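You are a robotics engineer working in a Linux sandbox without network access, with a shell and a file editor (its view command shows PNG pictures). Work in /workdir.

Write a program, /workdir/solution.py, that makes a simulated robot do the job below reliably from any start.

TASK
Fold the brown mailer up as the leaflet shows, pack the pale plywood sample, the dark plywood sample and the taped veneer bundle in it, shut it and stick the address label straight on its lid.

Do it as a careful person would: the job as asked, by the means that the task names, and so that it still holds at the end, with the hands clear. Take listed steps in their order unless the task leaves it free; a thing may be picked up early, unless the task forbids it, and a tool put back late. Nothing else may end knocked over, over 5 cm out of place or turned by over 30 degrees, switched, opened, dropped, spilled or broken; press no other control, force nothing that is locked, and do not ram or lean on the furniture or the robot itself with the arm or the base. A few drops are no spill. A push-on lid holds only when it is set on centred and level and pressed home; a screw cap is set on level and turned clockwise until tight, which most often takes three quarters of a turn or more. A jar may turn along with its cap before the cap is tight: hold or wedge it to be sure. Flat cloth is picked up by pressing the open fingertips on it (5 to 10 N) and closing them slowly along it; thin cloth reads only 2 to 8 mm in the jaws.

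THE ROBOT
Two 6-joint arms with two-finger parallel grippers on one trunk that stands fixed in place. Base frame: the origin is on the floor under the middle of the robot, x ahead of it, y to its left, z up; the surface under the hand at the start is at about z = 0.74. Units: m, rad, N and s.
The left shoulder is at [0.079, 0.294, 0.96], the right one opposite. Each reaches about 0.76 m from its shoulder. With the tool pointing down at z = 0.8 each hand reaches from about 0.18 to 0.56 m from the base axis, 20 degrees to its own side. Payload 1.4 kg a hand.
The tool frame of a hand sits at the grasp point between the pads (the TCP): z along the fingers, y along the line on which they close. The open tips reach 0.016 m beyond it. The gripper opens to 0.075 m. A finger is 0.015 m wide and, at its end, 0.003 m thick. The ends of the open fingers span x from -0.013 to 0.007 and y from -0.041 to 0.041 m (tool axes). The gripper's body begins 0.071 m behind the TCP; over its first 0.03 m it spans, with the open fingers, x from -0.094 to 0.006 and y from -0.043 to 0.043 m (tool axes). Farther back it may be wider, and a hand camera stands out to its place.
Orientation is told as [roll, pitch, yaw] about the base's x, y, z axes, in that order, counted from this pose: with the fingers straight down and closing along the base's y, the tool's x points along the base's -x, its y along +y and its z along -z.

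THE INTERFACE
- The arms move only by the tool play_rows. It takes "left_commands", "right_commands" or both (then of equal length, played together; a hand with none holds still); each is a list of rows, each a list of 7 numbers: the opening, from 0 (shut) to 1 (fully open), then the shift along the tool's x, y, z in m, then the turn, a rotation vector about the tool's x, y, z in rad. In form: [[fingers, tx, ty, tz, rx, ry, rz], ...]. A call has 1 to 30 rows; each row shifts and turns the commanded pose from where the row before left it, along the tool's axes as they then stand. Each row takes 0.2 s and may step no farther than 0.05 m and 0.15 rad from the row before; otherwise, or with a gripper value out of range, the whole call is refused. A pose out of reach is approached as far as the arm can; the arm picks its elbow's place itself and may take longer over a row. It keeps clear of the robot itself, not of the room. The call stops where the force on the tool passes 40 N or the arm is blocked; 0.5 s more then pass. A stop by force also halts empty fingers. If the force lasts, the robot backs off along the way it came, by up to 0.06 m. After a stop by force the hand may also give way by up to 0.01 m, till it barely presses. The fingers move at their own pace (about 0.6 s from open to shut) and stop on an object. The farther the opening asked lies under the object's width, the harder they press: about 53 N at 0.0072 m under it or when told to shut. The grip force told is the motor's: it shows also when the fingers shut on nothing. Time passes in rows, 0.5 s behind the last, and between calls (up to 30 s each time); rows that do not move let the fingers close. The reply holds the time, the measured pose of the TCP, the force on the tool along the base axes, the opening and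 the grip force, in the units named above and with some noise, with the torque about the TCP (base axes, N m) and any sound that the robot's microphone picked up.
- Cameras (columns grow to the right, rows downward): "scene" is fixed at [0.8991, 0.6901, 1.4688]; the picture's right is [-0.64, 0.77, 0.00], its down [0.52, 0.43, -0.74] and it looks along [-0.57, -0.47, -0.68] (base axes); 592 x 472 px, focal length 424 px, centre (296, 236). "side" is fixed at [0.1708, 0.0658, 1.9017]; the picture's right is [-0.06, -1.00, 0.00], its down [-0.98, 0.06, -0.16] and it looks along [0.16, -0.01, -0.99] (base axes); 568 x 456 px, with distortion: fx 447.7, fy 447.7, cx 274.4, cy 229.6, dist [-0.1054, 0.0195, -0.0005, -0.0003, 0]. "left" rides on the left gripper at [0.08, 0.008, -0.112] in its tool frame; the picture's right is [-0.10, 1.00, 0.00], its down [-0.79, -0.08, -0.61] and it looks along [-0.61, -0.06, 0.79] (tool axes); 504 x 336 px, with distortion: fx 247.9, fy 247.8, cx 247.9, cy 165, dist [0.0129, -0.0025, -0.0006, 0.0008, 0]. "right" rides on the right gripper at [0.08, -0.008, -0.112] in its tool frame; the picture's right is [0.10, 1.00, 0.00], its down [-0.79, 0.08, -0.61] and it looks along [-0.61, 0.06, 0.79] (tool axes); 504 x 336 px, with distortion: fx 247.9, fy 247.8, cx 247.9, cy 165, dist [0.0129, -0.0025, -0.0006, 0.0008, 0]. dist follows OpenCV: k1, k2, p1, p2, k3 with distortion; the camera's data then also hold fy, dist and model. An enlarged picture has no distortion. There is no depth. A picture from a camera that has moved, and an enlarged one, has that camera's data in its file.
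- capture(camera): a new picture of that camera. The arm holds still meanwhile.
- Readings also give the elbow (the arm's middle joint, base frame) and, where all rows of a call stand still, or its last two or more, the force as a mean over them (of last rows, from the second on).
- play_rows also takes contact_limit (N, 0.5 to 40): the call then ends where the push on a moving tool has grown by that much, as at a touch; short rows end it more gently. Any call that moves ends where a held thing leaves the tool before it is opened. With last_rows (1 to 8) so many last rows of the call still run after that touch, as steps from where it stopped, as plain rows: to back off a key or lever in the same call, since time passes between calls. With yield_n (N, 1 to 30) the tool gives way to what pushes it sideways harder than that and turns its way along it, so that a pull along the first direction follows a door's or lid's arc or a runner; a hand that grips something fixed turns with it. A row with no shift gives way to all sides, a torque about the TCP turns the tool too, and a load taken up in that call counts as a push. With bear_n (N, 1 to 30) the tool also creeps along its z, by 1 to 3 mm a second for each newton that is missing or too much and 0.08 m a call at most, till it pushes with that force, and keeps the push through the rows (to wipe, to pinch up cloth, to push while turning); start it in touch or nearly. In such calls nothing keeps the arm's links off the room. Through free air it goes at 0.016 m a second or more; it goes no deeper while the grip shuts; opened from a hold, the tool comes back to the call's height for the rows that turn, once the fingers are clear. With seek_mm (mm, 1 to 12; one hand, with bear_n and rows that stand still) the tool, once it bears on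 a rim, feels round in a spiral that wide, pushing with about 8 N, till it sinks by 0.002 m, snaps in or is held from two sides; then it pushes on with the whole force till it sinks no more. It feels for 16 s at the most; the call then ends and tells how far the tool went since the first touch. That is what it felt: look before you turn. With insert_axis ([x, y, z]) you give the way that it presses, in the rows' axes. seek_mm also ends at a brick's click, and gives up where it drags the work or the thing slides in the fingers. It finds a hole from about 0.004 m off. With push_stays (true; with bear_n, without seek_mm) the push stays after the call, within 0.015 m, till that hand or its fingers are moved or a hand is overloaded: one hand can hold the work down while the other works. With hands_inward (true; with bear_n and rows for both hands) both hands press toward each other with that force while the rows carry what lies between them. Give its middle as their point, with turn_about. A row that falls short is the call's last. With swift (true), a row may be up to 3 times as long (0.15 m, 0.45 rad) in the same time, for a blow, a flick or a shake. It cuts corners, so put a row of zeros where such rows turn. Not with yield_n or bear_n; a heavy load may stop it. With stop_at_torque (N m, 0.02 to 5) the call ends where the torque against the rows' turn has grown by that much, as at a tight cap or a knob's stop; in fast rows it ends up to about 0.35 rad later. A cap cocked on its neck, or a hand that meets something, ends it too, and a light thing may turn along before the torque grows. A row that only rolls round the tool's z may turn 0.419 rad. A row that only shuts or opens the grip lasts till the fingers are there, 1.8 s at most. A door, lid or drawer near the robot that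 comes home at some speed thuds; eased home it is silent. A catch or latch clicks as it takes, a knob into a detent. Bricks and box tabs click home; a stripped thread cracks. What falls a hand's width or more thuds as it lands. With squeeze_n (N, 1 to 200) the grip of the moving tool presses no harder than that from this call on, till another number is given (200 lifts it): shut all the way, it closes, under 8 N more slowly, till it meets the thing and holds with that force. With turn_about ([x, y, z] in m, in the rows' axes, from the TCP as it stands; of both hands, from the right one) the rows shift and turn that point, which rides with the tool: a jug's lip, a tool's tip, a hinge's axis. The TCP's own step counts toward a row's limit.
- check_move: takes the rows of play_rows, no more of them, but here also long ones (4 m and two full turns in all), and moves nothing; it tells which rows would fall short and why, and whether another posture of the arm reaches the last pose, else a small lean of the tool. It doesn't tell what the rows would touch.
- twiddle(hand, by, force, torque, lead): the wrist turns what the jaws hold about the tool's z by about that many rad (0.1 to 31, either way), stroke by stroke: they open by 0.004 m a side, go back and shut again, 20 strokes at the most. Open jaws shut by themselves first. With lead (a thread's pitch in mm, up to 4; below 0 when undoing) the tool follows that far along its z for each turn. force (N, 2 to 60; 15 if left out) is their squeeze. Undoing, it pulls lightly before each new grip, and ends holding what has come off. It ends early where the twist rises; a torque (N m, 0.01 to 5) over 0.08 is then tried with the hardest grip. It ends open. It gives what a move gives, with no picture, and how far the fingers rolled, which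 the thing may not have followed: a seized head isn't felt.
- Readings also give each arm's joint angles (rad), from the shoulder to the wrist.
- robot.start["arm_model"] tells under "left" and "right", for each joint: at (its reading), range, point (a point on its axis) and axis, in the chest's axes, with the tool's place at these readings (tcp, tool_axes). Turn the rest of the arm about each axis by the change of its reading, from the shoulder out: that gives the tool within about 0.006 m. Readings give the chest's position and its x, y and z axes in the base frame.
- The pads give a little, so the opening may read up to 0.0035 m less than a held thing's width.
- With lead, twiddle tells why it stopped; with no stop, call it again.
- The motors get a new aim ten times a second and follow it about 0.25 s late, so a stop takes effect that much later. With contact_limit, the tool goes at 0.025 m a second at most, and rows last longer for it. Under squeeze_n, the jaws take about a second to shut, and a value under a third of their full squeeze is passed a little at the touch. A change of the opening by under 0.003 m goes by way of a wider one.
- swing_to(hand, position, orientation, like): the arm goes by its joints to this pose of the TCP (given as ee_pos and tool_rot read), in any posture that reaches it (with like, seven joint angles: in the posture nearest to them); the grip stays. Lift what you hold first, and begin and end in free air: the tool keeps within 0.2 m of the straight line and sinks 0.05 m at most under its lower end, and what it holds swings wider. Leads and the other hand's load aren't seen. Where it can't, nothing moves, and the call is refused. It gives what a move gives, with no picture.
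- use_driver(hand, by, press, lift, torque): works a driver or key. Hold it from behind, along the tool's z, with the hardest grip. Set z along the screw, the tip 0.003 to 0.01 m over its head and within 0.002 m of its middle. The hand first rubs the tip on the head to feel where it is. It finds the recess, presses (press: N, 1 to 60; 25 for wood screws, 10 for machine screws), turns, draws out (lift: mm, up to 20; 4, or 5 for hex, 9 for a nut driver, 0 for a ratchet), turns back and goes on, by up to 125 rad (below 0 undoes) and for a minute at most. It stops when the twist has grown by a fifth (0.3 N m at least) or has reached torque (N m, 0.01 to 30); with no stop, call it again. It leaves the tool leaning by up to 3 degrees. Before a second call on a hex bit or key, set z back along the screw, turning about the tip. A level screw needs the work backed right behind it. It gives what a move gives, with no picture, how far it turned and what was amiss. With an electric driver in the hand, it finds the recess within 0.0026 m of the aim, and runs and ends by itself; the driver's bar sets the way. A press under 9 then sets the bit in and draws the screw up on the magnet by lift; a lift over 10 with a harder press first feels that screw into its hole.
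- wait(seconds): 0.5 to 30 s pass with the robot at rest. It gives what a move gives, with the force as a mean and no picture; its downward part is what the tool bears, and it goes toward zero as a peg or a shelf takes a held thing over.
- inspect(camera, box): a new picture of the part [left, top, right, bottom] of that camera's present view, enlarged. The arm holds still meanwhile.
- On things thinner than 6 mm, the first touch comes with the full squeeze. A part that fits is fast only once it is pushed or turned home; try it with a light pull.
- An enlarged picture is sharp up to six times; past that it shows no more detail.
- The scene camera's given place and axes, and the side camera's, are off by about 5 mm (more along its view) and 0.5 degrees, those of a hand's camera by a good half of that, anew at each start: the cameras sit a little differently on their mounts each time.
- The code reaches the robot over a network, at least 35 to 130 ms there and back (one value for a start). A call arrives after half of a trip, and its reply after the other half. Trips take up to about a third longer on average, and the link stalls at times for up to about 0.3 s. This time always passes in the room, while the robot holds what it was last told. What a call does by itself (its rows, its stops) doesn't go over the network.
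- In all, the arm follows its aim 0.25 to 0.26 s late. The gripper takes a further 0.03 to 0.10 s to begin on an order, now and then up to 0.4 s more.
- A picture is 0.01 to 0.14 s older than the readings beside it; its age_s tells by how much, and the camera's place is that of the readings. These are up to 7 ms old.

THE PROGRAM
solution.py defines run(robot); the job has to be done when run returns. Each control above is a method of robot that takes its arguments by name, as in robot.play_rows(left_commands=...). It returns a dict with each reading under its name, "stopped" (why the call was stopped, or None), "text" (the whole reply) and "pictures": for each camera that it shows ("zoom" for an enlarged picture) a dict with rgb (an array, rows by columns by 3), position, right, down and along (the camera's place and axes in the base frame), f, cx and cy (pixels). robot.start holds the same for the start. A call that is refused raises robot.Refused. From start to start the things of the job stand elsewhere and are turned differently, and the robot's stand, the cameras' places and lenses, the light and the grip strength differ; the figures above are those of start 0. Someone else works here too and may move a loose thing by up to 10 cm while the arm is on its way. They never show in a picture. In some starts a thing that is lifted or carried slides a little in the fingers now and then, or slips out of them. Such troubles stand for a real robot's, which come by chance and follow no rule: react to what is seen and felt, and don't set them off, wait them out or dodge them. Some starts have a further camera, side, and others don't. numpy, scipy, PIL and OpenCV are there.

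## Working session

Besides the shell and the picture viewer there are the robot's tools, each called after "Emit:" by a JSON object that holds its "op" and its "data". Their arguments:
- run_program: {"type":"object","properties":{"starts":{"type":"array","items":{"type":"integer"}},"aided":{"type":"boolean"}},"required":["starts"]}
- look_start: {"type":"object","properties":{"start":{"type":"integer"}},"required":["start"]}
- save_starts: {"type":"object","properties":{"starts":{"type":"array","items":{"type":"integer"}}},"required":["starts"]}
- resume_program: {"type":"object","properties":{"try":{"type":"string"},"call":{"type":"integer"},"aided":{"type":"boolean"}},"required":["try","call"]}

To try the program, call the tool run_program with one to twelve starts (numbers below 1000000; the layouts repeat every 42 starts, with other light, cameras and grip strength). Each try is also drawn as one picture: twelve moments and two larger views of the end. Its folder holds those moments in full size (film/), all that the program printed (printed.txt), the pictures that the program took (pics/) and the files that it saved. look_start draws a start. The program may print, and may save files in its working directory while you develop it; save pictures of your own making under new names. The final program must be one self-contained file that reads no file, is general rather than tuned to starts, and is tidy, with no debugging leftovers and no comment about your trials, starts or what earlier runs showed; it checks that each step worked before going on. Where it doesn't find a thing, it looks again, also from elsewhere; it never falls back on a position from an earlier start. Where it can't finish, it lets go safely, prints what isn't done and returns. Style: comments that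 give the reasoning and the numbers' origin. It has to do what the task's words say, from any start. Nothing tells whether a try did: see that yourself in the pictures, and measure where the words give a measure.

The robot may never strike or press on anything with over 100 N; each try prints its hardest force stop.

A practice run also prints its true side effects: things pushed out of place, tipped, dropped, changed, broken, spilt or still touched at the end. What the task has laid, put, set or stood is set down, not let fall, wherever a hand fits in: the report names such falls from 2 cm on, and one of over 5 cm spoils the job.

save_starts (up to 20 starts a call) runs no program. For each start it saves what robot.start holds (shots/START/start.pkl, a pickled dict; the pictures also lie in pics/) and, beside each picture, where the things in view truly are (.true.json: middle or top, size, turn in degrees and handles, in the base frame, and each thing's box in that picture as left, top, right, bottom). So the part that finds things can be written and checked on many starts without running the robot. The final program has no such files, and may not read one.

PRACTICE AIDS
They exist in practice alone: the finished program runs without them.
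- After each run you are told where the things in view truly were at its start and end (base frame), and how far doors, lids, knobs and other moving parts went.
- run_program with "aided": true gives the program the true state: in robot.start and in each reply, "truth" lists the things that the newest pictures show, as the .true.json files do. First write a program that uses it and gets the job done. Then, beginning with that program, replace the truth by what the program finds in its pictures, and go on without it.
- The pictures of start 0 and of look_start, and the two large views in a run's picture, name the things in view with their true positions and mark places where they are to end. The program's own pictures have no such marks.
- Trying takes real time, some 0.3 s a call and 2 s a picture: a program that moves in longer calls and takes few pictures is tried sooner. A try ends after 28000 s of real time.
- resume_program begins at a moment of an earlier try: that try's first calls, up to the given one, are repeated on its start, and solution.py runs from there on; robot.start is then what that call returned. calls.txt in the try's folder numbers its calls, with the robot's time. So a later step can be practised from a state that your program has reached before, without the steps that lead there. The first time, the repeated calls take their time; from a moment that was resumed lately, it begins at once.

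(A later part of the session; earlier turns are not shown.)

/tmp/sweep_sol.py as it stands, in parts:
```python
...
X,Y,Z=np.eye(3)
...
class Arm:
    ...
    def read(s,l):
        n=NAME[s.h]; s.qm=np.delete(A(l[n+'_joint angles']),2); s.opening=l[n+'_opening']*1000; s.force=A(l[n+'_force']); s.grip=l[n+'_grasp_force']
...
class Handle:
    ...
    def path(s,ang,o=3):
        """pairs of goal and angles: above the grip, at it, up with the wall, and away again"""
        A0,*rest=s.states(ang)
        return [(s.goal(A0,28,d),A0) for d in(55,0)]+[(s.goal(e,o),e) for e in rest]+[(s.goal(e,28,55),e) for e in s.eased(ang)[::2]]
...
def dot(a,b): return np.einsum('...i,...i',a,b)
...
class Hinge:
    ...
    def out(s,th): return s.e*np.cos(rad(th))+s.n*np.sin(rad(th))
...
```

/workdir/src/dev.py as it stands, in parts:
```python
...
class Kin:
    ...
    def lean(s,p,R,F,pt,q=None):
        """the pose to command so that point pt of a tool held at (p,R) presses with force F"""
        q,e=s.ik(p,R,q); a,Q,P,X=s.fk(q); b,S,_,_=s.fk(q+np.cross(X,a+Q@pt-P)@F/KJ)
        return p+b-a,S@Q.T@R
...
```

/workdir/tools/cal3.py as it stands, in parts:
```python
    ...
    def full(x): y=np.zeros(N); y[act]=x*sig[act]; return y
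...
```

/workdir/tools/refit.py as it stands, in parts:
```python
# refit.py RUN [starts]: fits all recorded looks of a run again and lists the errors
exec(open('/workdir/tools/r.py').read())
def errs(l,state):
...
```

```bash
cd /workdir; cat > tools/csim.py <<'E'
# planar quasi-static model of shutting the lid; complex numbers are (y,z)
import numpy as np
rad=np.radians; deg=np.degrees; E=lambda a:np.exp(1j*rad(a)); dot=lambda a,b:a.real*b.real+a.imag*b.imag
def mom(k,th,rest): return k*rad(np.clip(np.minimum(th-rest,.36*th+10),0,None))
def sample(N,seed=0,tf=(45,54),l0=(-1,3),sy=4,sz=2.5,mu=(.5,.65)):
    r=np.random.default_rng(seed); u=lambda a,b:r.uniform(a,b,N); t=u(*tf); l=u(*l0)
    return dict(tf=t,l=l,stf=t+r.normal(-1.5,1.5,N),sl=l+r.normal(-1,1,N),err=r.normal(0,sy,N)+1j*r.normal(0,sz,N),terr=r.normal(0,2,N),mu=u(*mu),band=u(2,5),ky=u(.13,.3),kz=u(.5,1.4),ff=u(.85,1.15),W=u(1.6,2.4),kt=430*u(.85,1.15),kl=450*u(.85,1.15),oerr=u(-1,1.5))
def tile(P,n): return {k:np.tile(v,n) for k,v in P.items()}
def H(l,th=0): return (61.5+62.8*np.cos(rad(84.5)))+64j
def geo(l,tf): f=H(l)+120*E(84.5+l); return f,E(84.5+l),E(84.5+l+tf)
def stage(l,tf,r,t,wider,rest,W,th=0,gain=1,depth=None):
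    f,el,et=geo(l,tf); nl=el*1j; nt=et*1j; u=E(t); B=f+r*et-1.5*nt; o=dot(f-1.5*nl-B,nl)/dot(u,nl)
    if wider is not None: F=nt*.68*mom(430,tf,rest)/r; o=np.minimum(75,o+wider)
    else:
        F=.72*mom(450,l,th)/95*nl; inw=-el; F=F+inw*np.minimum(5,(.38*(2-F.imag)-F.real)/np.maximum(inw.real+.38*inw.imag,.1))*gain; B=B+et*(o-W)*dot(u,nl)/dot(et,nl); o=W+0*o
    return dict(p=B+o*u,t=t+0*o,o=o,F=F,inward=-el*(tf>110)+0*o,l=l+0*o,tf=tf+0*o)
def old(P):
    th=P['sl']; rest=np.minimum(P['stf'],55); lean=lambda l:np.maximum(0,np.maximum(l-27,th-8)); s=stage(th,rest,45,lean(0),20,rest,47); s['p']=s['p']+8j*E(s['t']); s['F']*=0; S=[s]
    for l,f,r,w in((3,65,45,16),(6,85,45,12),(10,102,44,6),(16,112,43,None),(30,114,42,None),(42,114,41,None),(52,114,40,None),(60,114,40,None),(67,114,40,None),(72,112,40,None)):
        l=np.maximum(l,th+l/3); S.append(stage(l,f,r,lean(l),w,rest,47))
    return S
def sim(P,S,iters=2,fb=.6,cap=5,ramp=170,settle=70):
    N=len(P['tf']); z=np.zeros(N); dt=.28; K=5.
    yb=z.copy(); l=P['l'].copy(); tf=P['tf'].copy(); hand=S[0]['p'].copy(); o=S[0]['o'].copy(); vb,vl,vt=z.copy(),z.copy(),z.copy(); vh=z+0j
    bl,bt=P['band']*.7,P['band']; l0=l.copy(); t0=tf-bt; fl=z.copy(); ft=bt.copy(); fbx=z.copy(); fh=z+0j; fr=np.zeros((5,N)); prev=dict(S[0]); dF=z+0j; out=[]; edge_y=np.full(N,np.nan); mu=P['mu']
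    def seg(p,a,d,L):
        s=np.clip(dot(p-a,d),0,L); c=a+s*d; w=p-c; n=np.abs(w)+1e-9; return c,w/n,np.maximum(3-n,0),s
    for s in S[1:]:
        for k in range(iters):
            F1=s['F']+dF; n=ramp if k==0 else 30
            for i in range(n+settle):
                w=min(1,(i+1)/n); t=prev['t']+(s['t']-prev['t'])*w; goal=prev['p']+(s['p']-prev['p'])*w; F=(prev['F']+(F1-prev['F'])*w)*P['ff']; oc=prev['o']+(s['o']-prev['o'])*w
                u=E(t+P['terr']); up=u*1j; Hh=H(0)+yb; el=E(84.5+l); et=el*E(tf); f=Hh+120*el; e=f+57.5*et
                a=hand+P['err']+1.5*u+1.5*up; b_=a-(o+3+P['oerr'])*u; Ql=z.copy(); Qt=z.copy(); Fb=z+0j; Fh=z+0j; sq=z.copy(); do=np.clip(oc-o,-.1,.1)
                for j,(p,q,d,L,tuck,ball) in enumerate(((b_,f,et,57.5,1,1),(a,Hh,el,120,0,1),(e,b_,up,70,1,0),(f,a,up,70,0,0),(b_,Hh,el,120,0,1))):
                    c,nn,pen,_=seg(p,q,d,L)
                    if not pen.any(): fr[j]=0; continue
                    if ball: nn=-nn
                    else: c=p
                    vc=vb+1j*((c-Hh)*vl/120+tuck*(c-f)*vt/50); vrel=vc-vh+(j in(0,2,4))*do/dt*u; Nn=np.maximum(K*pen-.8*dot(vrel,nn)*(pen>0),0); tt=nn*1j
                    fr[j]=np.clip(fr[j]-K*.6*dot(vrel,tt)*dt,-mu*Nn,mu*Nn); G=Nn*nn+fr[j]*tt; Ql+=dot(G,1j*(c-Hh)); Qt+=tuck*dot(G,1j*(c-f)); Fb+=G; Fh-=G
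                    if j in(0,2): sq+=dot(G,u)
                o=o+np.where(sq>s.get('squeeze',50),.02,do)
                l0=np.maximum(l0,l-(.36*l+10-bl+2*(bl-2))); t0=np.maximum(t0,tf-(.36*tf+10-bt+2*(bt-2)))
                fl=np.clip(fl+8*deg(vl/120)*dt,-bl,bl); ft=np.clip(ft+8*deg(vt/50)*dt,-bt,bt); lim=.42*np.maximum(P['W']-Fb.imag,.1); fbx=np.clip(fbx-2*vb*dt,-lim,lim); fh=fh-1*vh*dt; fh*=np.minimum(1,.3/(np.abs(fh)+1e-9))
                Ql-=P['kl']*rad(l-l0+fl); Qt-=P['kt']*rad(tf-t0+ft)+8000*rad(np.maximum(tf-115,0)); d=goal-hand; u=E(t); spring=P['ky']*dot(d,u)*u+P['kz']*dot(d,u*1j)*u*1j
                vb=vb+dt*(Fb.real+fbx-.6*vb)/1.5; vl=vl+dt*(Ql/120-.35*vl)/1.5; vt=vt+dt*(Qt/50-.5*vt)/1.5; vh=vh+dt*(Fh+F+spring+fh-1.0*vh)/1.5
                yb=yb+dt*vb; l=l+deg(dt*vl/120); tf=tf+deg(dt*vt/50); hand=hand+dt*vh
                if i%8==0: edge_y=np.where(np.isnan(edge_y)&(e.imag<67),e.real-yb,edge_y)
            prev=dict(s,F=F1); lag=s['p']-hand; need=dot(lag,u)*u/(1/P['ky']+1.5)+dot(lag,u*1j)*u*1j/(1/P['kz']+1.5)
            new=dF+s.get('fb',fb)*need; inw=s['inward']; new=new+inw*(np.clip(dot(new,inw),0,1)-dot(new,inw)); dF=new*np.minimum(1,cap/(np.abs(new)+1e-6))
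        out.append(dict(l=l,tf=tf,yb=yb,r=dot(b_-f,et),lag=-lag,a=dot(f-a,el),F=-Fh))
    return out,edge_y
def report(P,S,out,edge,sel=slice(None)):
    q=lambda v:'%4.0f %4.0f %4.0f'%tuple(np.percentile(v[sel],[5,50,95]))
    for s,o in zip(S[1:],out): print(f"{np.median(s['l'][sel]):3.0f}/{np.median(s['tf'][sel]):3.0f} o{np.median(s['o'][sel]):.0f} | l {q(o['l'])} | tf {q(o['tf'])} | r {q(o['r'])} | a {q(o['a'])} | yb {q(o['yb'])} | d {np.median(o['lag'].real[sel]):.0f},{np.median(o['lag'].imag[sel]):.0f} F {np.median(o['F'].real[sel]):.1f},{np.median(o['F'].imag[sel]):.1f}")
    print('ok',np.mean(edge[sel]>-55).round(3),'edge',np.nanpercentile(edge[sel],[5,50,95]).round())
if __name__=='__main__':
    import time; t=time.time(); P=sample(200); S=old(P); out,edge=sim(P,S); report(P,S,out,edge); print(time.time()-t)
E
OMP_NUM_THREADS=1 python3 tools/csim.py
```

```text
  3/ 65 o58 | l    6    9   12 | tf   46   51   56 | r   31   38   46 | a  -26  -21  -17 | yb   -0   -0    0 | d -2,-0 F -0.2,-1.5
  6/ 85 o58 | l   12   17   23 | tf   47   61   72 | r   14   28   39 | a   -9   -2    5 | yb   -0    0    1 | d -2,1 F 0.9,-4.6
 10/102 o51 | l   13   21   32 | tf   47   79   92 | r    2   27   39 | a    5   10   21 | yb    0    1    2 | d -1,3 F 3.0,-8.2
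 16/112 o47 | l   26   39   46 | tf   46   70   91 | r    1   27   39 | a   14   19   30 | yb    1   10   33 | d -8,0 F 3.1,-5.5
 30/114 o47 | l   41   51   59 | tf   46   65   82 | r    1   28   39 | a   17   22   36 | yb    4   29   41 | d 5,-1 F 2.3,-3.8
 42/114 o47 | l   50   60   68 | tf   46   63   79 | r    2   31   41 | a   12   17   34 | yb   13   31   40 | d 6,-0 F 1.5,-2.8
 52/114 o47 | l   60   67   77 | tf   46   61   75 | r    2   33   43 | a    8   14   33 | yb   13   31   40 | d 6,-0 F 1.0,-2.5
 60/114 o47 | l   66   73   84 | tf   46   60   73 | r    2   35   45 | a    4   11   32 | yb   12   31   40 | d 5,0 F 0.5,-2.3
 67/114 o47 | l   72   78   89 | tf   46   60   72 | r    5   39   46 | a    1    7   30 | yb   12   31   40 | d 3,0 F 0.6,-2.3
 72/112 o47 | l   76   80   92 | tf   46   60   70 | r    8   41   48 | a   -2    4   25 | yb   12   31   40 | d 2,-0 F 0.7,-2.3
ok 0.0 edge [-98. -89. -80.]
1.1923182010650635
```

```bash
cd /workdir; cat > /tmp/c1.py <<'E'
import sys; sys.path.insert(0,'/workdir/tools')
from csim import *
for mu,kt in((.8,1),(1.,1),(.6,.6),(.8,.7)):
    P=sample(200,mu=(mu-.05,mu+.05),tf=(47,53),sy=3,sz=2); P['kt']*=kt; S=old(P); out,edge=sim(P,S); print(mu,kt); report(P,S[:6],out,edge)
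E
OMP_NUM_THREADS=1 python3 /tmp/c1.py
```

```text
0.8 1
  3/ 65 o58 | l    6    8   10 | tf   51   56   61 | r   37   43   49 | a  -27  -23  -20 | yb    0    0    0 | d -4,1 F 0.3,-2.6
  6/ 85 o58 | l    9   12   15 | tf   67   74   79 | r   34   41   47 | a  -10   -6   -4 | yb    1    1    1 | d -5,1 F 1.7,-5.8
 10/102 o51 | l   10   12   16 | tf   88   95  101 | r   35   41   47 | a    5    9   12 | yb    1    2    2 | d 1,2 F 3.0,-8.0
 16/112 o47 | l   21   27   36 | tf   79   94  101 | r   35   41   46 | a   15   19   23 | yb    1    7   29 | d -7,0 F 3.2,-5.8
 30/114 o47 | l   31   41   49 | tf   71   86  100 | r   36   41   45 | a   17   23   28 | yb    2   24   41 | d 3,-0 F 2.7,-4.6
ok 0.03 edge [-86. -74. -56.]
1.0 1
  3/ 65 o58 | l    4    6    8 | tf   56   60   64 | r   42   48   53 | a  -29  -25  -22 | yb    0    0    0 | d -5,2 F 0.6,-3.2
  6/ 85 o58 | l    7    9   12 | tf   74   79   82 | r   41   47   52 | a  -10   -7   -4 | yb    1    1    1 | d -4,1 F 1.9,-5.9
 10/102 o51 | l    7    9   12 | tf   93   99  104 | r   42   46   51 | a    6    9   12 | yb    1    1    2 | d 2,1 F 2.9,-7.4
 16/112 o47 | l   18   22   29 | tf   91  100  104 | r   42   46   48 | a   14   20   24 | yb    1    2   16 | d -7,1 F 3.1,-6.5
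 30/114 o47 | l   29   34   43 | tf   81   95  103 | r   40   43   46 | a   19   24   29 | yb    2    4   27 | d -4,4 F 4.1,-9.3
ok 0.09 edge [-78. -65. -54.]
0.6 0.6
  3/ 65 o58 | l    5    7   10 | tf   52   57   62 | r   35   42   48 | a  -26  -23  -20 | yb   -0   -0    0 | d -2,-0 F -0.0,-1.5
  6/ 85 o58 | l    9   11   14 | tf   69   77   83 | r   32   39   46 | a   -8   -5   -2 | yb    0    0    1 | d -2,-0 F 0.8,-3.9
 10/102 o51 | l    9   12   16 | tf   92   99  106 | r   32   39   45 | a    7   10   14 | yb    1    1    1 | d 3,0 F 1.5,-5.3
 16/112 o47 | l   21   25   29 | tf   96  102  106 | r   32   38   45 | a   19   23   26 | yb    1    1    2 | d -8,-0 F 2.2,-4.8
 30/114 o47 | l   30   35   43 | tf   93  105  111 | r   33   40   45 | a   26   31   35 | yb    1    3   20 | d -0,-0 F 2.6,-4.4
ok 0.73 edge [-66. -50. -44.]
0.8 0.7
  3/ 65 o58 | l    4    6    9 | tf   55   60   65 | r   40   45   51 | a  -28  -24  -21 | yb    0    0    0 | d -4,1 F 0.3,-2.2
  6/ 85 o58 | l    7    9   12 | tf   74   80   84 | r   38   44   50 | a   -9   -6   -3 | yb    0    1    1 | d -3,0 F 1.2,-4.4
 10/102 o51 | l    7   10   12 | tf   95  101  106 | r   38   44   49 | a    7   10   14 | yb    1    1    1 | d 4,0 F 1.8,-5.5
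 16/112 o47 | l   19   22   26 | tf   98  103  107 | r   38   43   47 | a   19   22   26 | yb    1    1    2 | d -7,-0 F 2.3,-5.1
 30/114 o47 | l   29   33   40 | tf   96  105  111 | r   40   44   46 | a   25   30   34 | yb    1    2   18 | d -1,0 F 2.7,-5.0
ok 0.76 edge [-61. -50. -45.]
```

```bash
cd /workdir; cat > /tmp/c2.py <<'E'
import sys; sys.path.insert(0,'/workdir/tools')
from csim import *
np.set_printoptions(precision=2,suppress=True)
real=np.array([[8,64,-3,-3.5],[13,84,-3,-4],[12.5,106,6,0],[20,113,-5,-4],[32,115,1,-1],[44,115,1,0]]); sd=np.array([1.5,2,2,1.5])
names='mu kt kl ey ez ff kz band ky'.split(); m=np.array([.65,.7,1,0,-1,1,.9,3.5,.2]); s=np.array([.15,.2,.15,3,3,.15,.3,1.2,.05]); m0,s0=m.copy(),s.copy(); r=np.random.default_rng(0)
for it in range(9):
    X=m+s*r.normal(size=(500,9)); X[:,[0,1,6,7,8]]=np.maximum(X[:,[0,1,6,7,8]],[.3,.25,.3,.5,.1]); P=sample(500); P.update(tf=51+0*X[:,0],l=1+0*X[:,0],stf=50+0*X[:,0],sl=0*X[:,0],terr=0*X[:,0],oerr=0*X[:,0],W=2+0*X[:,0],mu=X[:,0],kt=430*X[:,1],kl=450*X[:,2],err=X[:,3]+1j*X[:,4],ff=X[:,5],kz=X[:,6],band=X[:,7],ky=X[:,8])
    S=old(P)[:7]; out,e=sim(P,S); Y=np.stack([np.stack([o['l'],o['tf'],o['lag'].real,o['lag'].imag],1) for o in out],1); c=(((Y-real)/sd)**2).sum((1,2))+(((X-m0)/s0)**2).sum(1); k=np.argsort(c)[:40]; m,s=X[k].mean(0),X[k].std(0)*1.15
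    print(c[k[0]].round(),m)
print(names,X[k[0]],s); print(Y[k[0]].round()); print([o['r'][k[0]].round() for o in out])
E
OMP_NUM_THREADS=1 python3 /tmp/c2.py
```

```text
45.0 [ 0.63  0.46  1.   -0.37 -2.06  1.    0.87  3.72  0.21]
38.0 [ 0.55  0.41  1.02 -0.2  -2.69  1.03  0.93  3.46  0.23]
39.0 [ 0.52  0.37  1.01 -0.5  -2.68  1.04  0.89  3.41  0.24]
32.0 [ 0.39  0.34  1.   -0.83 -3.12  1.07  0.9   3.34  0.23]
29.0 [ 0.36  0.33  0.99 -1.23 -3.17  1.1   0.88  3.08  0.21]
28.0 [ 0.36  0.33  0.98 -1.52 -3.3   1.1   0.85  3.04  0.2 ]
27.0 [ 0.36  0.34  0.97 -1.74 -3.5   1.07  0.77  2.83  0.21]
27.0 [ 0.36  0.34  0.97 -1.92 -3.62  1.07  0.74  2.87  0.2 ]
26.0 [ 0.36  0.34  0.97 -2.01 -3.63  1.07  0.71  2.94  0.2 ]
['mu', 'kt', 'kl', 'ey', 'ez', 'ff', 'kz', 'band', 'ky'] [ 0.35  0.35  0.98 -1.82 -3.62  1.06  0.66  3.04  0.19] [0.01 0.01 0.02 0.39 0.28 0.03 0.06 0.41 0.01]
[[  8.  62.  -2.  -1.]
 [ 12.  84.  -0.  -1.]
 [ 14. 108.   6.  -1.]
 [ 20. 113.  -4.  -3.]
 [ 31. 115.   2.  -1.]
 [ 43. 115.   3.  -1.]]
[np.float64(39.0), np.float64(36.0), np.float64(36.0), np.float64(49.0), np.float64(48.0), np.float64(48.0)]
```

```bash
cd /workdir; cat >> tools/csim.py <<'E'
def real(N,seed=0,**k):
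    P=sample(N,seed,mu=(.33,.6),**k); P['kt']=P['kt']*(.34+.4*(P['mu']-.35)); P['err']=P['err']-1-3j; P['ff']*=1.05; P['kz']*=.8; return P
E
cat > /tmp/c3.py <<'E'
import sys; sys.path.insert(0,'/workdir/tools')
from csim import *
np.set_printoptions(precision=1,suppress=True,linewidth=200)
P=real(600,tf=(46,54),sy=3.5,sz=2.5); S=old(P); out,edge=sim(P,S); report(P,S,out,edge)
bad=np.flatnonzero(~(edge>-55))
for i in bad[:14]: print(f"tf{P['tf'][i]:.0f} err{P['err'][i]:.0f} mu{P['mu'][i]:.2f}",' '.join(f"{o['l'][i]:.0f}/{o['tf'][i]:.0f}r{o['r'][i]:.0f}y{o['yb'][i]:.0f}" for o in out[:6]),edge[i].round())
E
sed -i "s/^if __name__=='__main__':/if 0:/" tools/csim.py; OMP_NUM_THREADS=1 python3 /tmp/c3.py
```

```text
  3/ 65 o58 | l    5    7   10 | tf   54   61   67 | r   32   40   48 | a  -24  -19  -15 | yb   -1   -0    0 | d -2,-0 F -0.1,-1.3
  6/ 85 o58 | l    8   11   15 | tf   73   84   90 | r   28   38   46 | a   -5   -1    4 | yb   -0    0    0 | d -0,-1 F 0.4,-2.9
 10/102 o51 | l    9   12   17 | tf   97  106  114 | r   26   38   45 | a   10   15   20 | yb   -0    0    1 | d 5,-1 F 0.7,-3.6
 16/112 o47 | l   17   24   29 | tf  100  109  115 | r   28   41   50 | a   23   28   33 | yb   -1    1    1 | d -5,-2 F 1.3,-3.8
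 30/114 o47 | l   27   32   39 | tf  107  115  116 | r   33   45   49 | a   33   37   40 | yb   -1    1    6 | d 1,-1 F 1.7,-4.0
 42/114 o47 | l   38   42   45 | tf  105  115  116 | r   43   48   51 | a   33   37   40 | yb   -1    1   11 | d 4,-0 F 1.4,-4.0
 52/114 o47 | l   48   52   55 | tf  107  115  116 | r   44   49   51 | a   33   37   40 | yb   -1    1   10 | d 5,-0 F 1.2,-3.8
 60/114 o47 | l   56   60   63 | tf  106  115  116 | r   44   48   50 | a   33   37   40 | yb   -1    1   10 | d 4,0 F 0.5,-3.3
 67/114 o47 | l   64   67   70 | tf  105  115  116 | r   44   48   50 | a   32   36   40 | yb   -1    0    9 | d 4,0 F 0.1,-3.1
 72/112 o47 | l   68   72   75 | tf  102  115  115 | r   43   48   50 | a   31   36   39 | yb   -2   -0    9 | d 5,0 F -0.6,-2.8
ok 0.955 edge [-46. -41. -41.]
tf49 err-3-6j mu0.54 5/48r41y-1 7/49r31y-1 7/49r22y-1 19/49r17y-1 26/49r11y-2 39/49r12y-3 nan
tf51 err-5-3j mu0.35 6/52r44y-3 8/53r35y-3 9/54r28y-3 14/51r19y-9 12/51r7y-27 21/51r2y-32 nan
tf47 err-8-7j mu0.39 7/47r39y-1 9/48r30y-2 9/48r20y-3 13/47r12y-16 13/47r1y-25 18/47r-10y-38 nan
tf51 err-9-4j mu0.45 1/50r57y2 1/50r49y2 1/50r39y2 1/50r36y2 1/50r30y2 1/50r28y2 nan
tf53 err-2-7j mu0.57 4/52r40y-0 7/54r33y-0 9/54r24y-0 16/53r20y-3 21/53r12y-13 29/53r7y-21 nan
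tf47 err-6-6j mu0.33 6/49r41y-2 8/51r33y-2 9/51r26y-2 12/47r13y-13 12/47r0y-28 20/47r-7y-36 nan
tf48 err-2-3j mu0.52 11/54r36y-0 16/75r31y0 17/102r30y1 31/104r30y1 42/103r32y10 51/99r39y16 -57.0
tf53 err-2-7j mu0.56 5/54r39y-0 8/56r33y-0 9/56r25y-0 16/53r21y-4 16/53r11y-19 25/53r7y-24 nan
tf47 err-8-7j mu0.43 8/49r41y-1 9/50r32y-1 9/50r23y-2 14/47r14y-14 14/47r2y-24 21/47r-5y-34 nan
tf54 err-4-6j mu0.52 5/54r41y-0 9/56r34y-0 10/56r26y-0 19/54r22y-1 31/54r20y-1 44/54r20y-1 nan
tf53 err1-6j mu0.52 10/63r32y0 14/88r31y1 16/115r31y1 33/111r30y2 46/103r32y24 53/98r39y29 -62.0
tf53 err-1-9j mu0.43 4/52r38y-0 7/54r31y-0 8/54r23y-0 15/53r17y-4 15/53r7y-19 23/53r1y-27 nan
tf52 err-5-7j mu0.55 6/51r38y-0 10/51r30y-0 11/51r21y-0 20/52r20y-1 32/52r17y-1 44/52r17y-2 nan
tf52 err-5-4j mu0.58 6/51r41y-1 10/51r32y-1 10/51r24y-2 15/52r19y-8 15/52r8y-23 23/52r2y-30 nan
```

```bash
cd /workdir; cat > /tmp/c4.py <<'E'
import sys,pickle; sys.path.insert(0,'/workdir/tools')
from csim import *
np.set_printoptions(precision=1,suppress=True,linewidth=200)
D=dict(r0=(45,4),l1=(3,4),r1=(45,4),w1=(16,3),l2=(6,4),r2=(45,4),w2=(12,3),l3=(10,4),f3=(102,5),r3=(44,4),w3=(6,3),l4=(16,5),f4=(112,5),l5=(30,4),f5=(114,4),W=(47,4),g=(1,.3),kap=(0,.3),inw=(1,.3),fb=(.6,.2),t0=(27,6),f6=(114,3))
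def design(P,x):
    th=P['sl']; rest=np.minimum(P['stf'],55); lean=lambda l:np.maximum(0,np.maximum(l-x['t0'],th-8))+P['more']; S=[]
    for back in(30,8): s=stage(th,rest,x['r0'],lean(0),20,rest,47); s['p']=s['p']+back*1j*E(s['t']); s['F']*=0; s['fb']=0; S.append(s)
    for l,f,r,w in((x['l1'],65,x['r1'],x['w1']),(x['l2'],85,x['r2'],x['w2']),(x['l3'],x['f3'],x['r3'],x['w3']),(x['l4'],x['f4'],43,None),(x['l5'],x['f5'],42,None),(42,x['f6'],41,None),(56,x['f6'],40,None),(67,x['f6'],40,None),(72,112,40,None)):
        if w is not None: l=l+x['kap']*(50-rest)
        l=np.maximum(l,th+l/3); s=stage(l,f,r,lean(l),w,rest,x['W'],gain=x['inw']); s['fb']=np.maximum(x['fb'],0)
        if w is not None: s['F']=s['F']*x['g']
        S.append(s)
    return S
def cases(n,seed,k=1):
    P=real(n,seed,tf=(45,54),sy=4.5*k,sz=3*k); P['more']=np.random.default_rng(seed).choice([0,0,8],n); return P
def loss(out,edge):
    r=np.array([o['r'] for o in out[1:]]); yb=np.abs(out[-1]['yb']); e=np.nan_to_num(edge,nan=-99)
    return (e<-55)*1.+.3*np.clip((-46-e)/9,0,1)+.3*np.clip((r.max(0)-49)/8,0,1)+.2*np.clip((30-r.min(0))/15,0,1)+.2*np.clip(yb/20,0,1)
if __name__=='__main__':
    names=list(D); m=np.array([D[k][0] for k in names],float); s=np.array([D[k][1] for k in names],float); m0,s0=m.copy(),s.copy(); rng=np.random.default_rng(int(sys.argv[1])); n,M=90,48
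    for it in range(14):
        X=m+s*rng.normal(size=(M,len(m))); X[0]=m; X[1]=m0; P=tile(cases(n,it+100*int(sys.argv[1])),M); x={k:np.repeat(X[:,i],n) for i,k in enumerate(names)}
        out,edge=sim(P,design(P,x),ramp=130,settle=50); c=loss(out,edge).reshape(M,n).mean(1); k=np.argsort(c+.001*(((X-m0)/s0)**2).mean(1))[:12]; m=.3*m+.7*X[k].mean(0); s=.75*s+.25*X[k].std(0)
        print(it,'%.3f old %.3f best %.3f'%(c[0],c[1],c[k[0]]),flush=True)
    print({k:round(float(v),2) for k,v in zip(names,m)}); print((s/s0).round(1))
    P=cases(800,999)
    for v in(m0,m): S=design(P,dict(zip(names,v))); out,edge=sim(P,S); report(P,S,out,edge) if v is m else print('old',np.mean(edge>-55))
E
export OMP_NUM_THREADS=1; (python3 /tmp/c4.py 1 > /tmp/c4a.txt &  python3 /tmp/c4.py 2 > /tmp/c4b.txt; wait); tail -20 /tmp/c4a.txt; tail -20 /tmp/c4b.txt
```

```text
8 0.030 old 0.102 best 0.021
9 0.021 old 0.083 best 0.017
10 0.023 old 0.132 best 0.021
11 0.033 old 0.091 best 0.018
12 0.023 old 0.149 best 0.018
13 0.012 old 0.084 best 0.012
{'r0': 36.59, 'l1': 8.14, 'r1': 46.2, 'w1': 16.79, 'l2': 7.66, 'r2': 47.11, 'w2': 11.65, 'l3': 13.56, 'f3': 104.44, 'r3': 43.64, 'w3': 8.48, 'l4': 8.22, 'f4': 113.58, 'l5': 30.19, 'f5': 120.15, 'W': 41.04, 'g': 0.91, 'kap': 0.17, 'inw': 0.72, 'fb': -0.02, 't0': 25.06, 'f6': 115.99}
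[0.3 0.5 0.5 0.7 0.6 0.6 0.8 0.7 0.6 0.6 0.7 0.5 0.5 0.7 0.5 0.4 0.6 0.7 0.5 0.5 0.5 0.4]
old 0.95
  0/ 48 o48 | l   -1    1    3 | tf   45   48   53 | r   34   42   49 | a  -47  -38  -31 | yb   -0    0    0 | d 0,0 F 0.0,0.0
  8/ 65 o60 | l   10   13   16 | tf   57   61   65 | r   32   40   48 | a  -25  -16   -8 | yb   -0   -0   -0 | d -0,-1 F -0.4,-1.1
  8/ 85 o60 | l   11   15   19 | tf   76   81   86 | r   31   39   46 | a  -10   -1    7 | yb    0    0    0 | d -2,-1 F 0.4,-2.8
 14/104 o53 | l   11   16   22 | tf  103  109  115 | r   31   38   45 | a   10   19   25 | yb    0    1    1 | d 5,-1 F 1.0,-3.9
  8/114 o41 | l   11   15   21 | tf  105  111  115 | r   31   38   43 | a   11   17   22 | yb    0    1    1 | d -6,-0 F 1.2,-3.9
 30/120 o41 | l   30   34   40 | tf  109  115  116 | r   37   42   44 | a   26   31   35 | yb    0    1    5 | d -4,0 F 1.4,-4.5
 42/116 o41 | l   40   43   47 | tf  109  115  116 | r   40   43   46 | a   25   30   34 | yb   -0    0    5 | d 1,-1 F 0.8,-3.2
 56/116 o41 | l   53   57   60 | tf  110  115  116 | r   41   43   46 | a   25   30   34 | yb   -0    0    6 | d 2,-0 F 0.8,-2.9
 67/116 o41 | l   64   67   70 | tf  109  115  116 | r   41   43   46 | a   24   30   33 | yb   -0    0    6 | d 3,1 F 0.4,-2.6
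 72/112 o41 | l   68   71   75 | tf  104  115  116 | r   40   43   46 | a   20   28   32 | yb   -1   -0    6 | d 4,1 F -0.3,-2.3
ok 0.999 edge [-46. -41. -40.]
8 0.023 old 0.095 best 0.022
9 0.046 old 0.129 best 0.037
10 0.039 old 0.159 best 0.035
11 0.033 old 0.217 best 0.023
12 0.022 old 0.138 best 0.018
13 0.026 old 0.100 best 0.018
{'r0': 35.11, 'l1': 6.88, 'r1': 48.53, 'w1': 17.54, 'l2': 11.57, 'r2': 51.23, 'w2': 12.75, 'l3': 12.34, 'f3': 109.62, 'r3': 48.39, 'w3': 7.79, 'l4': 26.94, 'f4': 116.47, 'l5': 33.32, 'f5': 113.61, 'W': 41.96, 'g': 1.13, 'kap': -0.01, 'inw': 0.84, 'fb': 0.31, 't0': 22.92, 'f6': 114.25}
[0.3 0.5 0.5 0.7 0.7 0.6 0.6 0.6 0.5 0.6 0.7 0.8 0.5 0.4 0.6 0.3 0.6 0.6 0.3 0.7 0.5 0.4]
old 0.95
  0/ 48 o47 | l   -1    1    3 | tf   45   48   53 | r   33   40   47 | a  -45  -37  -30 | yb   -0    0    0 | d 0,0 F 0.0,0.0
  7/ 65 o62 | l   10   13   16 | tf   55   58   62 | r   32   39   47 | a  -27  -17   -9 | yb   -0   -0   -0 | d -1,-1 F -0.4,-0.9
 12/ 85 o65 | l   16   19   24 | tf   75   79   85 | r   31   38   46 | a   -5    5   12 | yb   -0    0    0 | d -0,-2 F 0.4,-2.7
 12/110 o56 | l   13   18   24 | tf  107  115  116 | r   31   38   45 | a   14   23   30 | yb    0    1    2 | d 5,-0 F 1.6,-4.3
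 27/116 o42 | l   27   31   36 | tf  108  115  116 | r   36   43   46 | a   24   29   34 | yb    0    1    5 | d -2,-1 F 1.1,-4.0
 33/114 o42 | l   31   35   39 | tf  108  115  116 | r   39   44   46 | a   23   29   33 | yb   -0    0    6 | d 1,-1 F 0.7,-3.3
 42/114 o42 | l   39   43   46 | tf  109  115  116 | r   42   44   47 | a   23   29   33 | yb   -0    0    8 | d 2,-1 F 0.9,-3.4
 56/114 o42 | l   53   56   59 | tf  109  115  116 | r   42   45   47 | a   22   29   33 | yb   -0    0    9 | d 3,-0 F 0.9,-2.9
 67/114 o42 | l   65   67   70 | tf  107  115  116 | r   42   45   47 | a   21   28   32 | yb   -1    0    9 | d 3,0 F 0.3,-2.5
 72/112 o42 | l   69   72   76 | tf  103  114  116 | r   41   44   47 | a   19   27   32 | yb   -1   -0    8 | d 4,0 F -0.2,-2.3
ok 1.0 edge [-47. -41. -40.]
```

```bash
cd /workdir; cat > /tmp/c5.py <<'E'
import sys; sys.path.insert(0,'/workdir/tools'); sys.path.insert(0,'/tmp')
from c4 import *
old_={k:v[0] for k,v in D.items()}
runs={254:(48,48,[(10,61),(15,79),(15,98)]),267:(51,50,[(8,63),(14,82),(14,107)]),271:(46,46,[(10,63),(12,86),(10,107)]),275:(55,50,[(8,65),(14,84),(10,105)]),282:(52,50,[(7,69),(10,90),(10,110)]),283:(52,49,[(6,67),(9,89),(9,110)]),286:(48,45,[(10,57),(21,62),(24,78)]),287:(48,47,[(11,57),(15,79),(15,104)]),288:(48,45,[(11,57),(16,66),(19,88)])}
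for n,(tf,stf,obs) in runs.items():
    P=real(1500,n,sy=7,sz=4); P.update(tf=tf+0*P['tf'],stf=stf+0*P['tf'],l=1.5+0*P['tf'],sl=0*P['tf'],more=0*P['tf']); S=design(P,old_)[:5]; out,_=sim(P,S,ramp=130,settle=50)
    c=sum(((o['l']-l)/1.5)**2+((o['tf']-f)/2.5)**2 for o,(l,f) in zip(out[1:],obs)); k=np.argsort(c)[:12]
    print(n,c[k[0]].round(1),'err',P['err'][k].mean().round(1),'sd',P['err'][k].real.std().round(1),P['err'][k].imag.std().round(1),'mu',P['mu'][k].mean().round(2),'r',[int(o['r'][k].mean()) for o in out])
new=dict(old_,r0=38,l1=8,r1=47,w1=17,l2=10,r2=48,w2=12,l3=13,f3=106,r3=45,w3=8,l4=20,f4=114,l5=32,f5=116,W=42,g=1,kap=0,inw=.8,fb=.3,t0=25,f6=115)
for name,x in(('old',old_),('new',new),('new r0 42',dict(new,r0=42)),('new fb.6',dict(new,fb=.6))):
    ey,ez=np.arange(-18,19,3),(-8,-4,0,4,8); n=24; P=tile(cases(n,5),len(ey)*len(ez)); P['err']=np.repeat([y+1j*z-1-3j for z in ez for y in ey],n); out,edge=sim(P,design(P,x),ramp=130,settle=50)
    print(name,ey); print(((edge>-55).reshape(len(ez),len(ey),n).mean(-1)*10).round().astype(int))
E
OMP_NUM_THREADS=1 python3 /tmp/c5.py
```

```text
254 1.7 err (-9.5-2.3j) sd 1.5 1.9 mu 0.45 r [54, 43, 40, 40]
267 1.6 err (-2.9-3.9j) sd 2.6 1.7 mu 0.44 r [49, 38, 36, 35]
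271 2.5 err (-6.3-3.1j) sd 2.4 1.6 mu 0.52 r [52, 42, 41, 40]
275 5.3 err (-8-2.6j) sd 3.4 2.5 mu 0.43 r [53, 46, 44, 43]
282 1.4 err (-4.3-4.7j) sd 2.3 1.3 mu 0.54 r [50, 43, 42, 41]
283 1.0 err (0.1-3j) sd 2.2 2.0 mu 0.57 r [47, 41, 40, 40]
286 41.2 err (7.5-0.8j) sd 3.5 1.9 mu 0.38 r [45, 33, 18, 17]
287 1.7 err (-2.3-2.8j) sd 2.3 1.7 mu 0.41 r [49, 36, 32, 32]
288 12.5 err (2.4+2.6j) sd 4.5 2.1 mu 0.37 r [51, 38, 26, 25]
old [-18 -15 -12  -9  -6  -3   0   3   6   9  12  15  18]
[[ 0  1  6  8 10 10 10 10 10 10  8  4  2]
 [ 0  1  6  9 10 10 10 10 10 10 10  7  4]
 [ 0  1  5  9 10 10 10 10 10 10 10  8  5]
 [ 0  0  4  8 10 10 10 10 10 10 10  8  6]
 [ 0  0  0  3  9 10 10 10 10 10 10  7  6]]
new [-18 -15 -12  -9  -6  -3   0   3   6   9  12  15  18]
[[ 0  5  9 10 10 10 10 10 10 10 10 10  9]
 [ 0  4  9 10 10 10 10 10 10 10 10 10 10]
 [ 0  2  8  9 10 10 10 10 10 10 10 10 10]
 [ 0  1  5  9 10 10 10 10 10 10 10 10 10]
 [ 0  0  2  6  9 10 10 10 10 10 10 10 10]]
new r0 42 [-18 -15 -12  -9  -6  -3   0   3   6   9  12  15  18]
[[ 0  3  7 10 10 10 10 10 10 10 10 10  9]
 [ 0  2  6 10 10 10 10 10 10 10 10 10 10]
 [ 0  1  5  9 10 10 10 10 10 10 10 10 10]
 [ 0  0  3  9 10 10 10 10 10 10 10 10 10]
 [ 0  0  0  5  9 10 10 10 10 10 10 10 10]]
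new fb.6 [-18 -15 -12  -9  -6  -3   0   3   6   9  12  15  18]
[[ 0  5  9 10 10 10 10 10 10 10 10  9  7]
 [ 0  3  9 10 10 10 10 10 10 10 10 10  9]
 [ 0  2  8  9 10 10 10 10 10 10 10 10 10]
 [ 0  0  5  9 10 10 10 10 10 10 10 10 10]
 [ 0  0  2  6 10 10 10 10 10 10 10 10 10]]
```

```bash
cd /workdir; sed -i "s/P=real(n,seed,tf=(45,54),sy=4.5\*k,sz=3\*k);/P=real(n,seed,tf=(44,54),sy=6*k,sz=3.5*k); g=np.random.default_rng(seed+1); P['err']-=1; P['mu']*=g.uniform(.8,1,n); P['kl']*=g.uniform(.75,1.05,n);/" /tmp/c4.py; python3 - <<'E'
s=open('/tmp/c4.py').read()
s=s.replace("m0,s0=m.copy(),s.copy(); rng","m0,s0=m.copy(),s.copy(); m=np.array([dict({k:v[0] for k,v in D.items()},r0=37,l1=8,r1=47,w1=17,l2=10,r2=48,w2=12,l3=13,f3=106,r3=45,w3=8,l4=20,f4=114,l5=32,f5=116,W=42,inw=.8,fb=.3,t0=25,f6=115)[k] for k in names],float); s*=.7; rng").replace("n,M=90,48","n,M=150,40").replace("range(14)","range(16)")
open('/tmp/c4.py','w').write(s)
E
export OMP_NUM_THREADS=1; (python3 /tmp/c4.py 3 > /tmp/c4a.txt &  python3 /tmp/c4.py 4 > /tmp/c4b.txt; wait); tail -17 /tmp/c4a.txt; tail -17 /tmp/c4b.txt
```

```text
13 0.061 old 0.410 best 0.058
14 0.053 old 0.448 best 0.053
15 0.085 old 0.545 best 0.071
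{'r0': 34.53, 'l1': 7.94, 'r1': 47.16, 'w1': 13.96, 'l2': 10.46, 'r2': 49.33, 'w2': 11.0, 'l3': 10.84, 'f3': 112.62, 'r3': 43.22, 'w3': 9.11, 'l4': 24.72, 'f4': 117.69, 'l5': 35.06, 'f5': 117.05, 'W': 41.75, 'g': 1.03, 'kap': 0.41, 'inw': 0.93, 'fb': 0.05, 't0': 27.22, 'f6': 117.04}
[0.3 0.4 0.4 0.5 0.3 0.4 0.5 0.4 0.4 0.4 0.3 0.3 0.4 0.7 0.3 0.4 0.5 0.4 0.3 0.4 0.3 0.4]
old 0.7275
  0/ 47 o46 | l   -1    1    4 | tf   44   48   53 | r   31   40   49 | a  -45  -37  -29 | yb   -0    0    0 | d 0,0 F 0.0,0.0
  9/ 65 o58 | l   10   15   20 | tf   53   58   62 | r   29   38   48 | a  -25  -15   -6 | yb   -0   -0   -0 | d -0,-1 F -0.4,-0.8
 12/ 85 o62 | l   14   20   27 | tf   72   78   84 | r   27   37   47 | a   -6    4   13 | yb    0    0    1 | d -1,-2 F 0.5,-2.7
 12/113 o51 | l    9   16   24 | tf  109  115  116 | r   27   36   45 | a   13   22   29 | yb    1    1    2 | d 4,-0 F 2.2,-5.4
 25/118 o42 | l   24   30   37 | tf  107  115  116 | r   32   41   45 | a   26   32   36 | yb    0    1    7 | d -3,-1 F 1.3,-3.9
 35/117 o42 | l   33   38   43 | tf  106  115  116 | r   37   42   45 | a   26   32   37 | yb    0    1    9 | d 0,-1 F 1.3,-4.1
 42/117 o42 | l   40   44   49 | tf  105  115  116 | r   38   42   45 | a   26   32   37 | yb    0    1   10 | d 1,-1 F 1.5,-4.0
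 56/117 o42 | l   53   58   61 | tf  106  115  116 | r   39   43   45 | a   26   32   36 | yb   -0    1   12 | d 3,-0 F 1.5,-3.2
 67/117 o42 | l   64   68   72 | tf  103  115  116 | r   39   43   46 | a   24   31   36 | yb   -0    1   12 | d 3,0 F 0.8,-2.6
 72/112 o42 | l   68   72   77 | tf   96  114  116 | r   38   43   46 | a   19   29   34 | yb   -1    0   11 | d 5,1 F 0.0,-2.2
ok 0.972 edge [-48. -41. -41.]
13 0.072 old 0.538 best 0.053
14 0.066 old 0.421 best 0.060
15 0.041 old 0.367 best 0.039
{'r0': 33.45, 'l1': 8.22, 'r1': 47.98, 'w1': 16.0, 'l2': 13.47, 'r2': 51.96, 'w2': 12.32, 'l3': 11.55, 'f3': 113.22, 'r3': 42.74, 'w3': 8.52, 'l4': 19.6, 'f4': 116.18, 'l5': 40.67, 'f5': 118.98, 'W': 41.57, 'g': 0.86, 'kap': 0.31, 'inw': 0.9, 'fb': 0.15, 't0': 20.26, 'f6': 117.41}
[0.3 0.3 0.3 0.3 0.3 0.3 0.5 0.4 0.4 0.6 0.5 0.5 0.3 0.5 0.3 0.3 0.5 0.4 0.3 0.3 0.5 0.3]
old 0.7275
  0/ 47 o45 | l   -1    1    4 | tf   44   48   53 | r   30   39   48 | a  -45  -36  -28 | yb   -0    0    0 | d 0,0 F 0.0,0.0
  9/ 65 o60 | l   11   15   20 | tf   52   57   61 | r   29   38   48 | a  -25  -15   -6 | yb   -0   -0   -0 | d 1,-1 F -0.5,-0.7
 14/ 85 o66 | l   18   24   30 | tf   69   75   81 | r   27   37   47 | a   -3    7   16 | yb   -0    0    1 | d -0,-1 F 0.4,-2.5
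 12/113 o50 | l   10   17   26 | tf  107  115  116 | r   28   36   45 | a   13   22   28 | yb    1    1    2 | d 2,0 F 2.0,-4.7
 20/116 o42 | l   20   26   33 | tf  105  114  116 | r   31   41   45 | a   21   28   33 | yb    0    1    4 | d -4,-2 F 1.3,-3.6
 41/119 o42 | l   40   44   48 | tf  106  115  116 | r   41   44   46 | a   22   29   33 | yb    0    1   13 | d -0,-2 F 1.7,-3.7
 42/117 o42 | l   41   45   49 | tf  107  115  116 | r   41   44   46 | a   22   28   33 | yb   -0    1   13 | d 1,-2 F 1.4,-3.2
 56/117 o42 | l   54   58   62 | tf  106  115  116 | r   41   44   46 | a   21   28   32 | yb   -0    1   13 | d 3,-1 F 1.1,-2.5
 67/117 o42 | l   65   69   72 | tf  103  115  116 | r   41   44   46 | a   19   27   32 | yb   -0    1   13 | d 3,-0 F 0.5,-2.1
 72/112 o42 | l   69   73   77 | tf   96  111  115 | r   40   43   46 | a   13   23   29 | yb   -0    0   13 | d 4,-0 F -0.1,-2.0
ok 0.979 edge [-49. -41. -40.]
```

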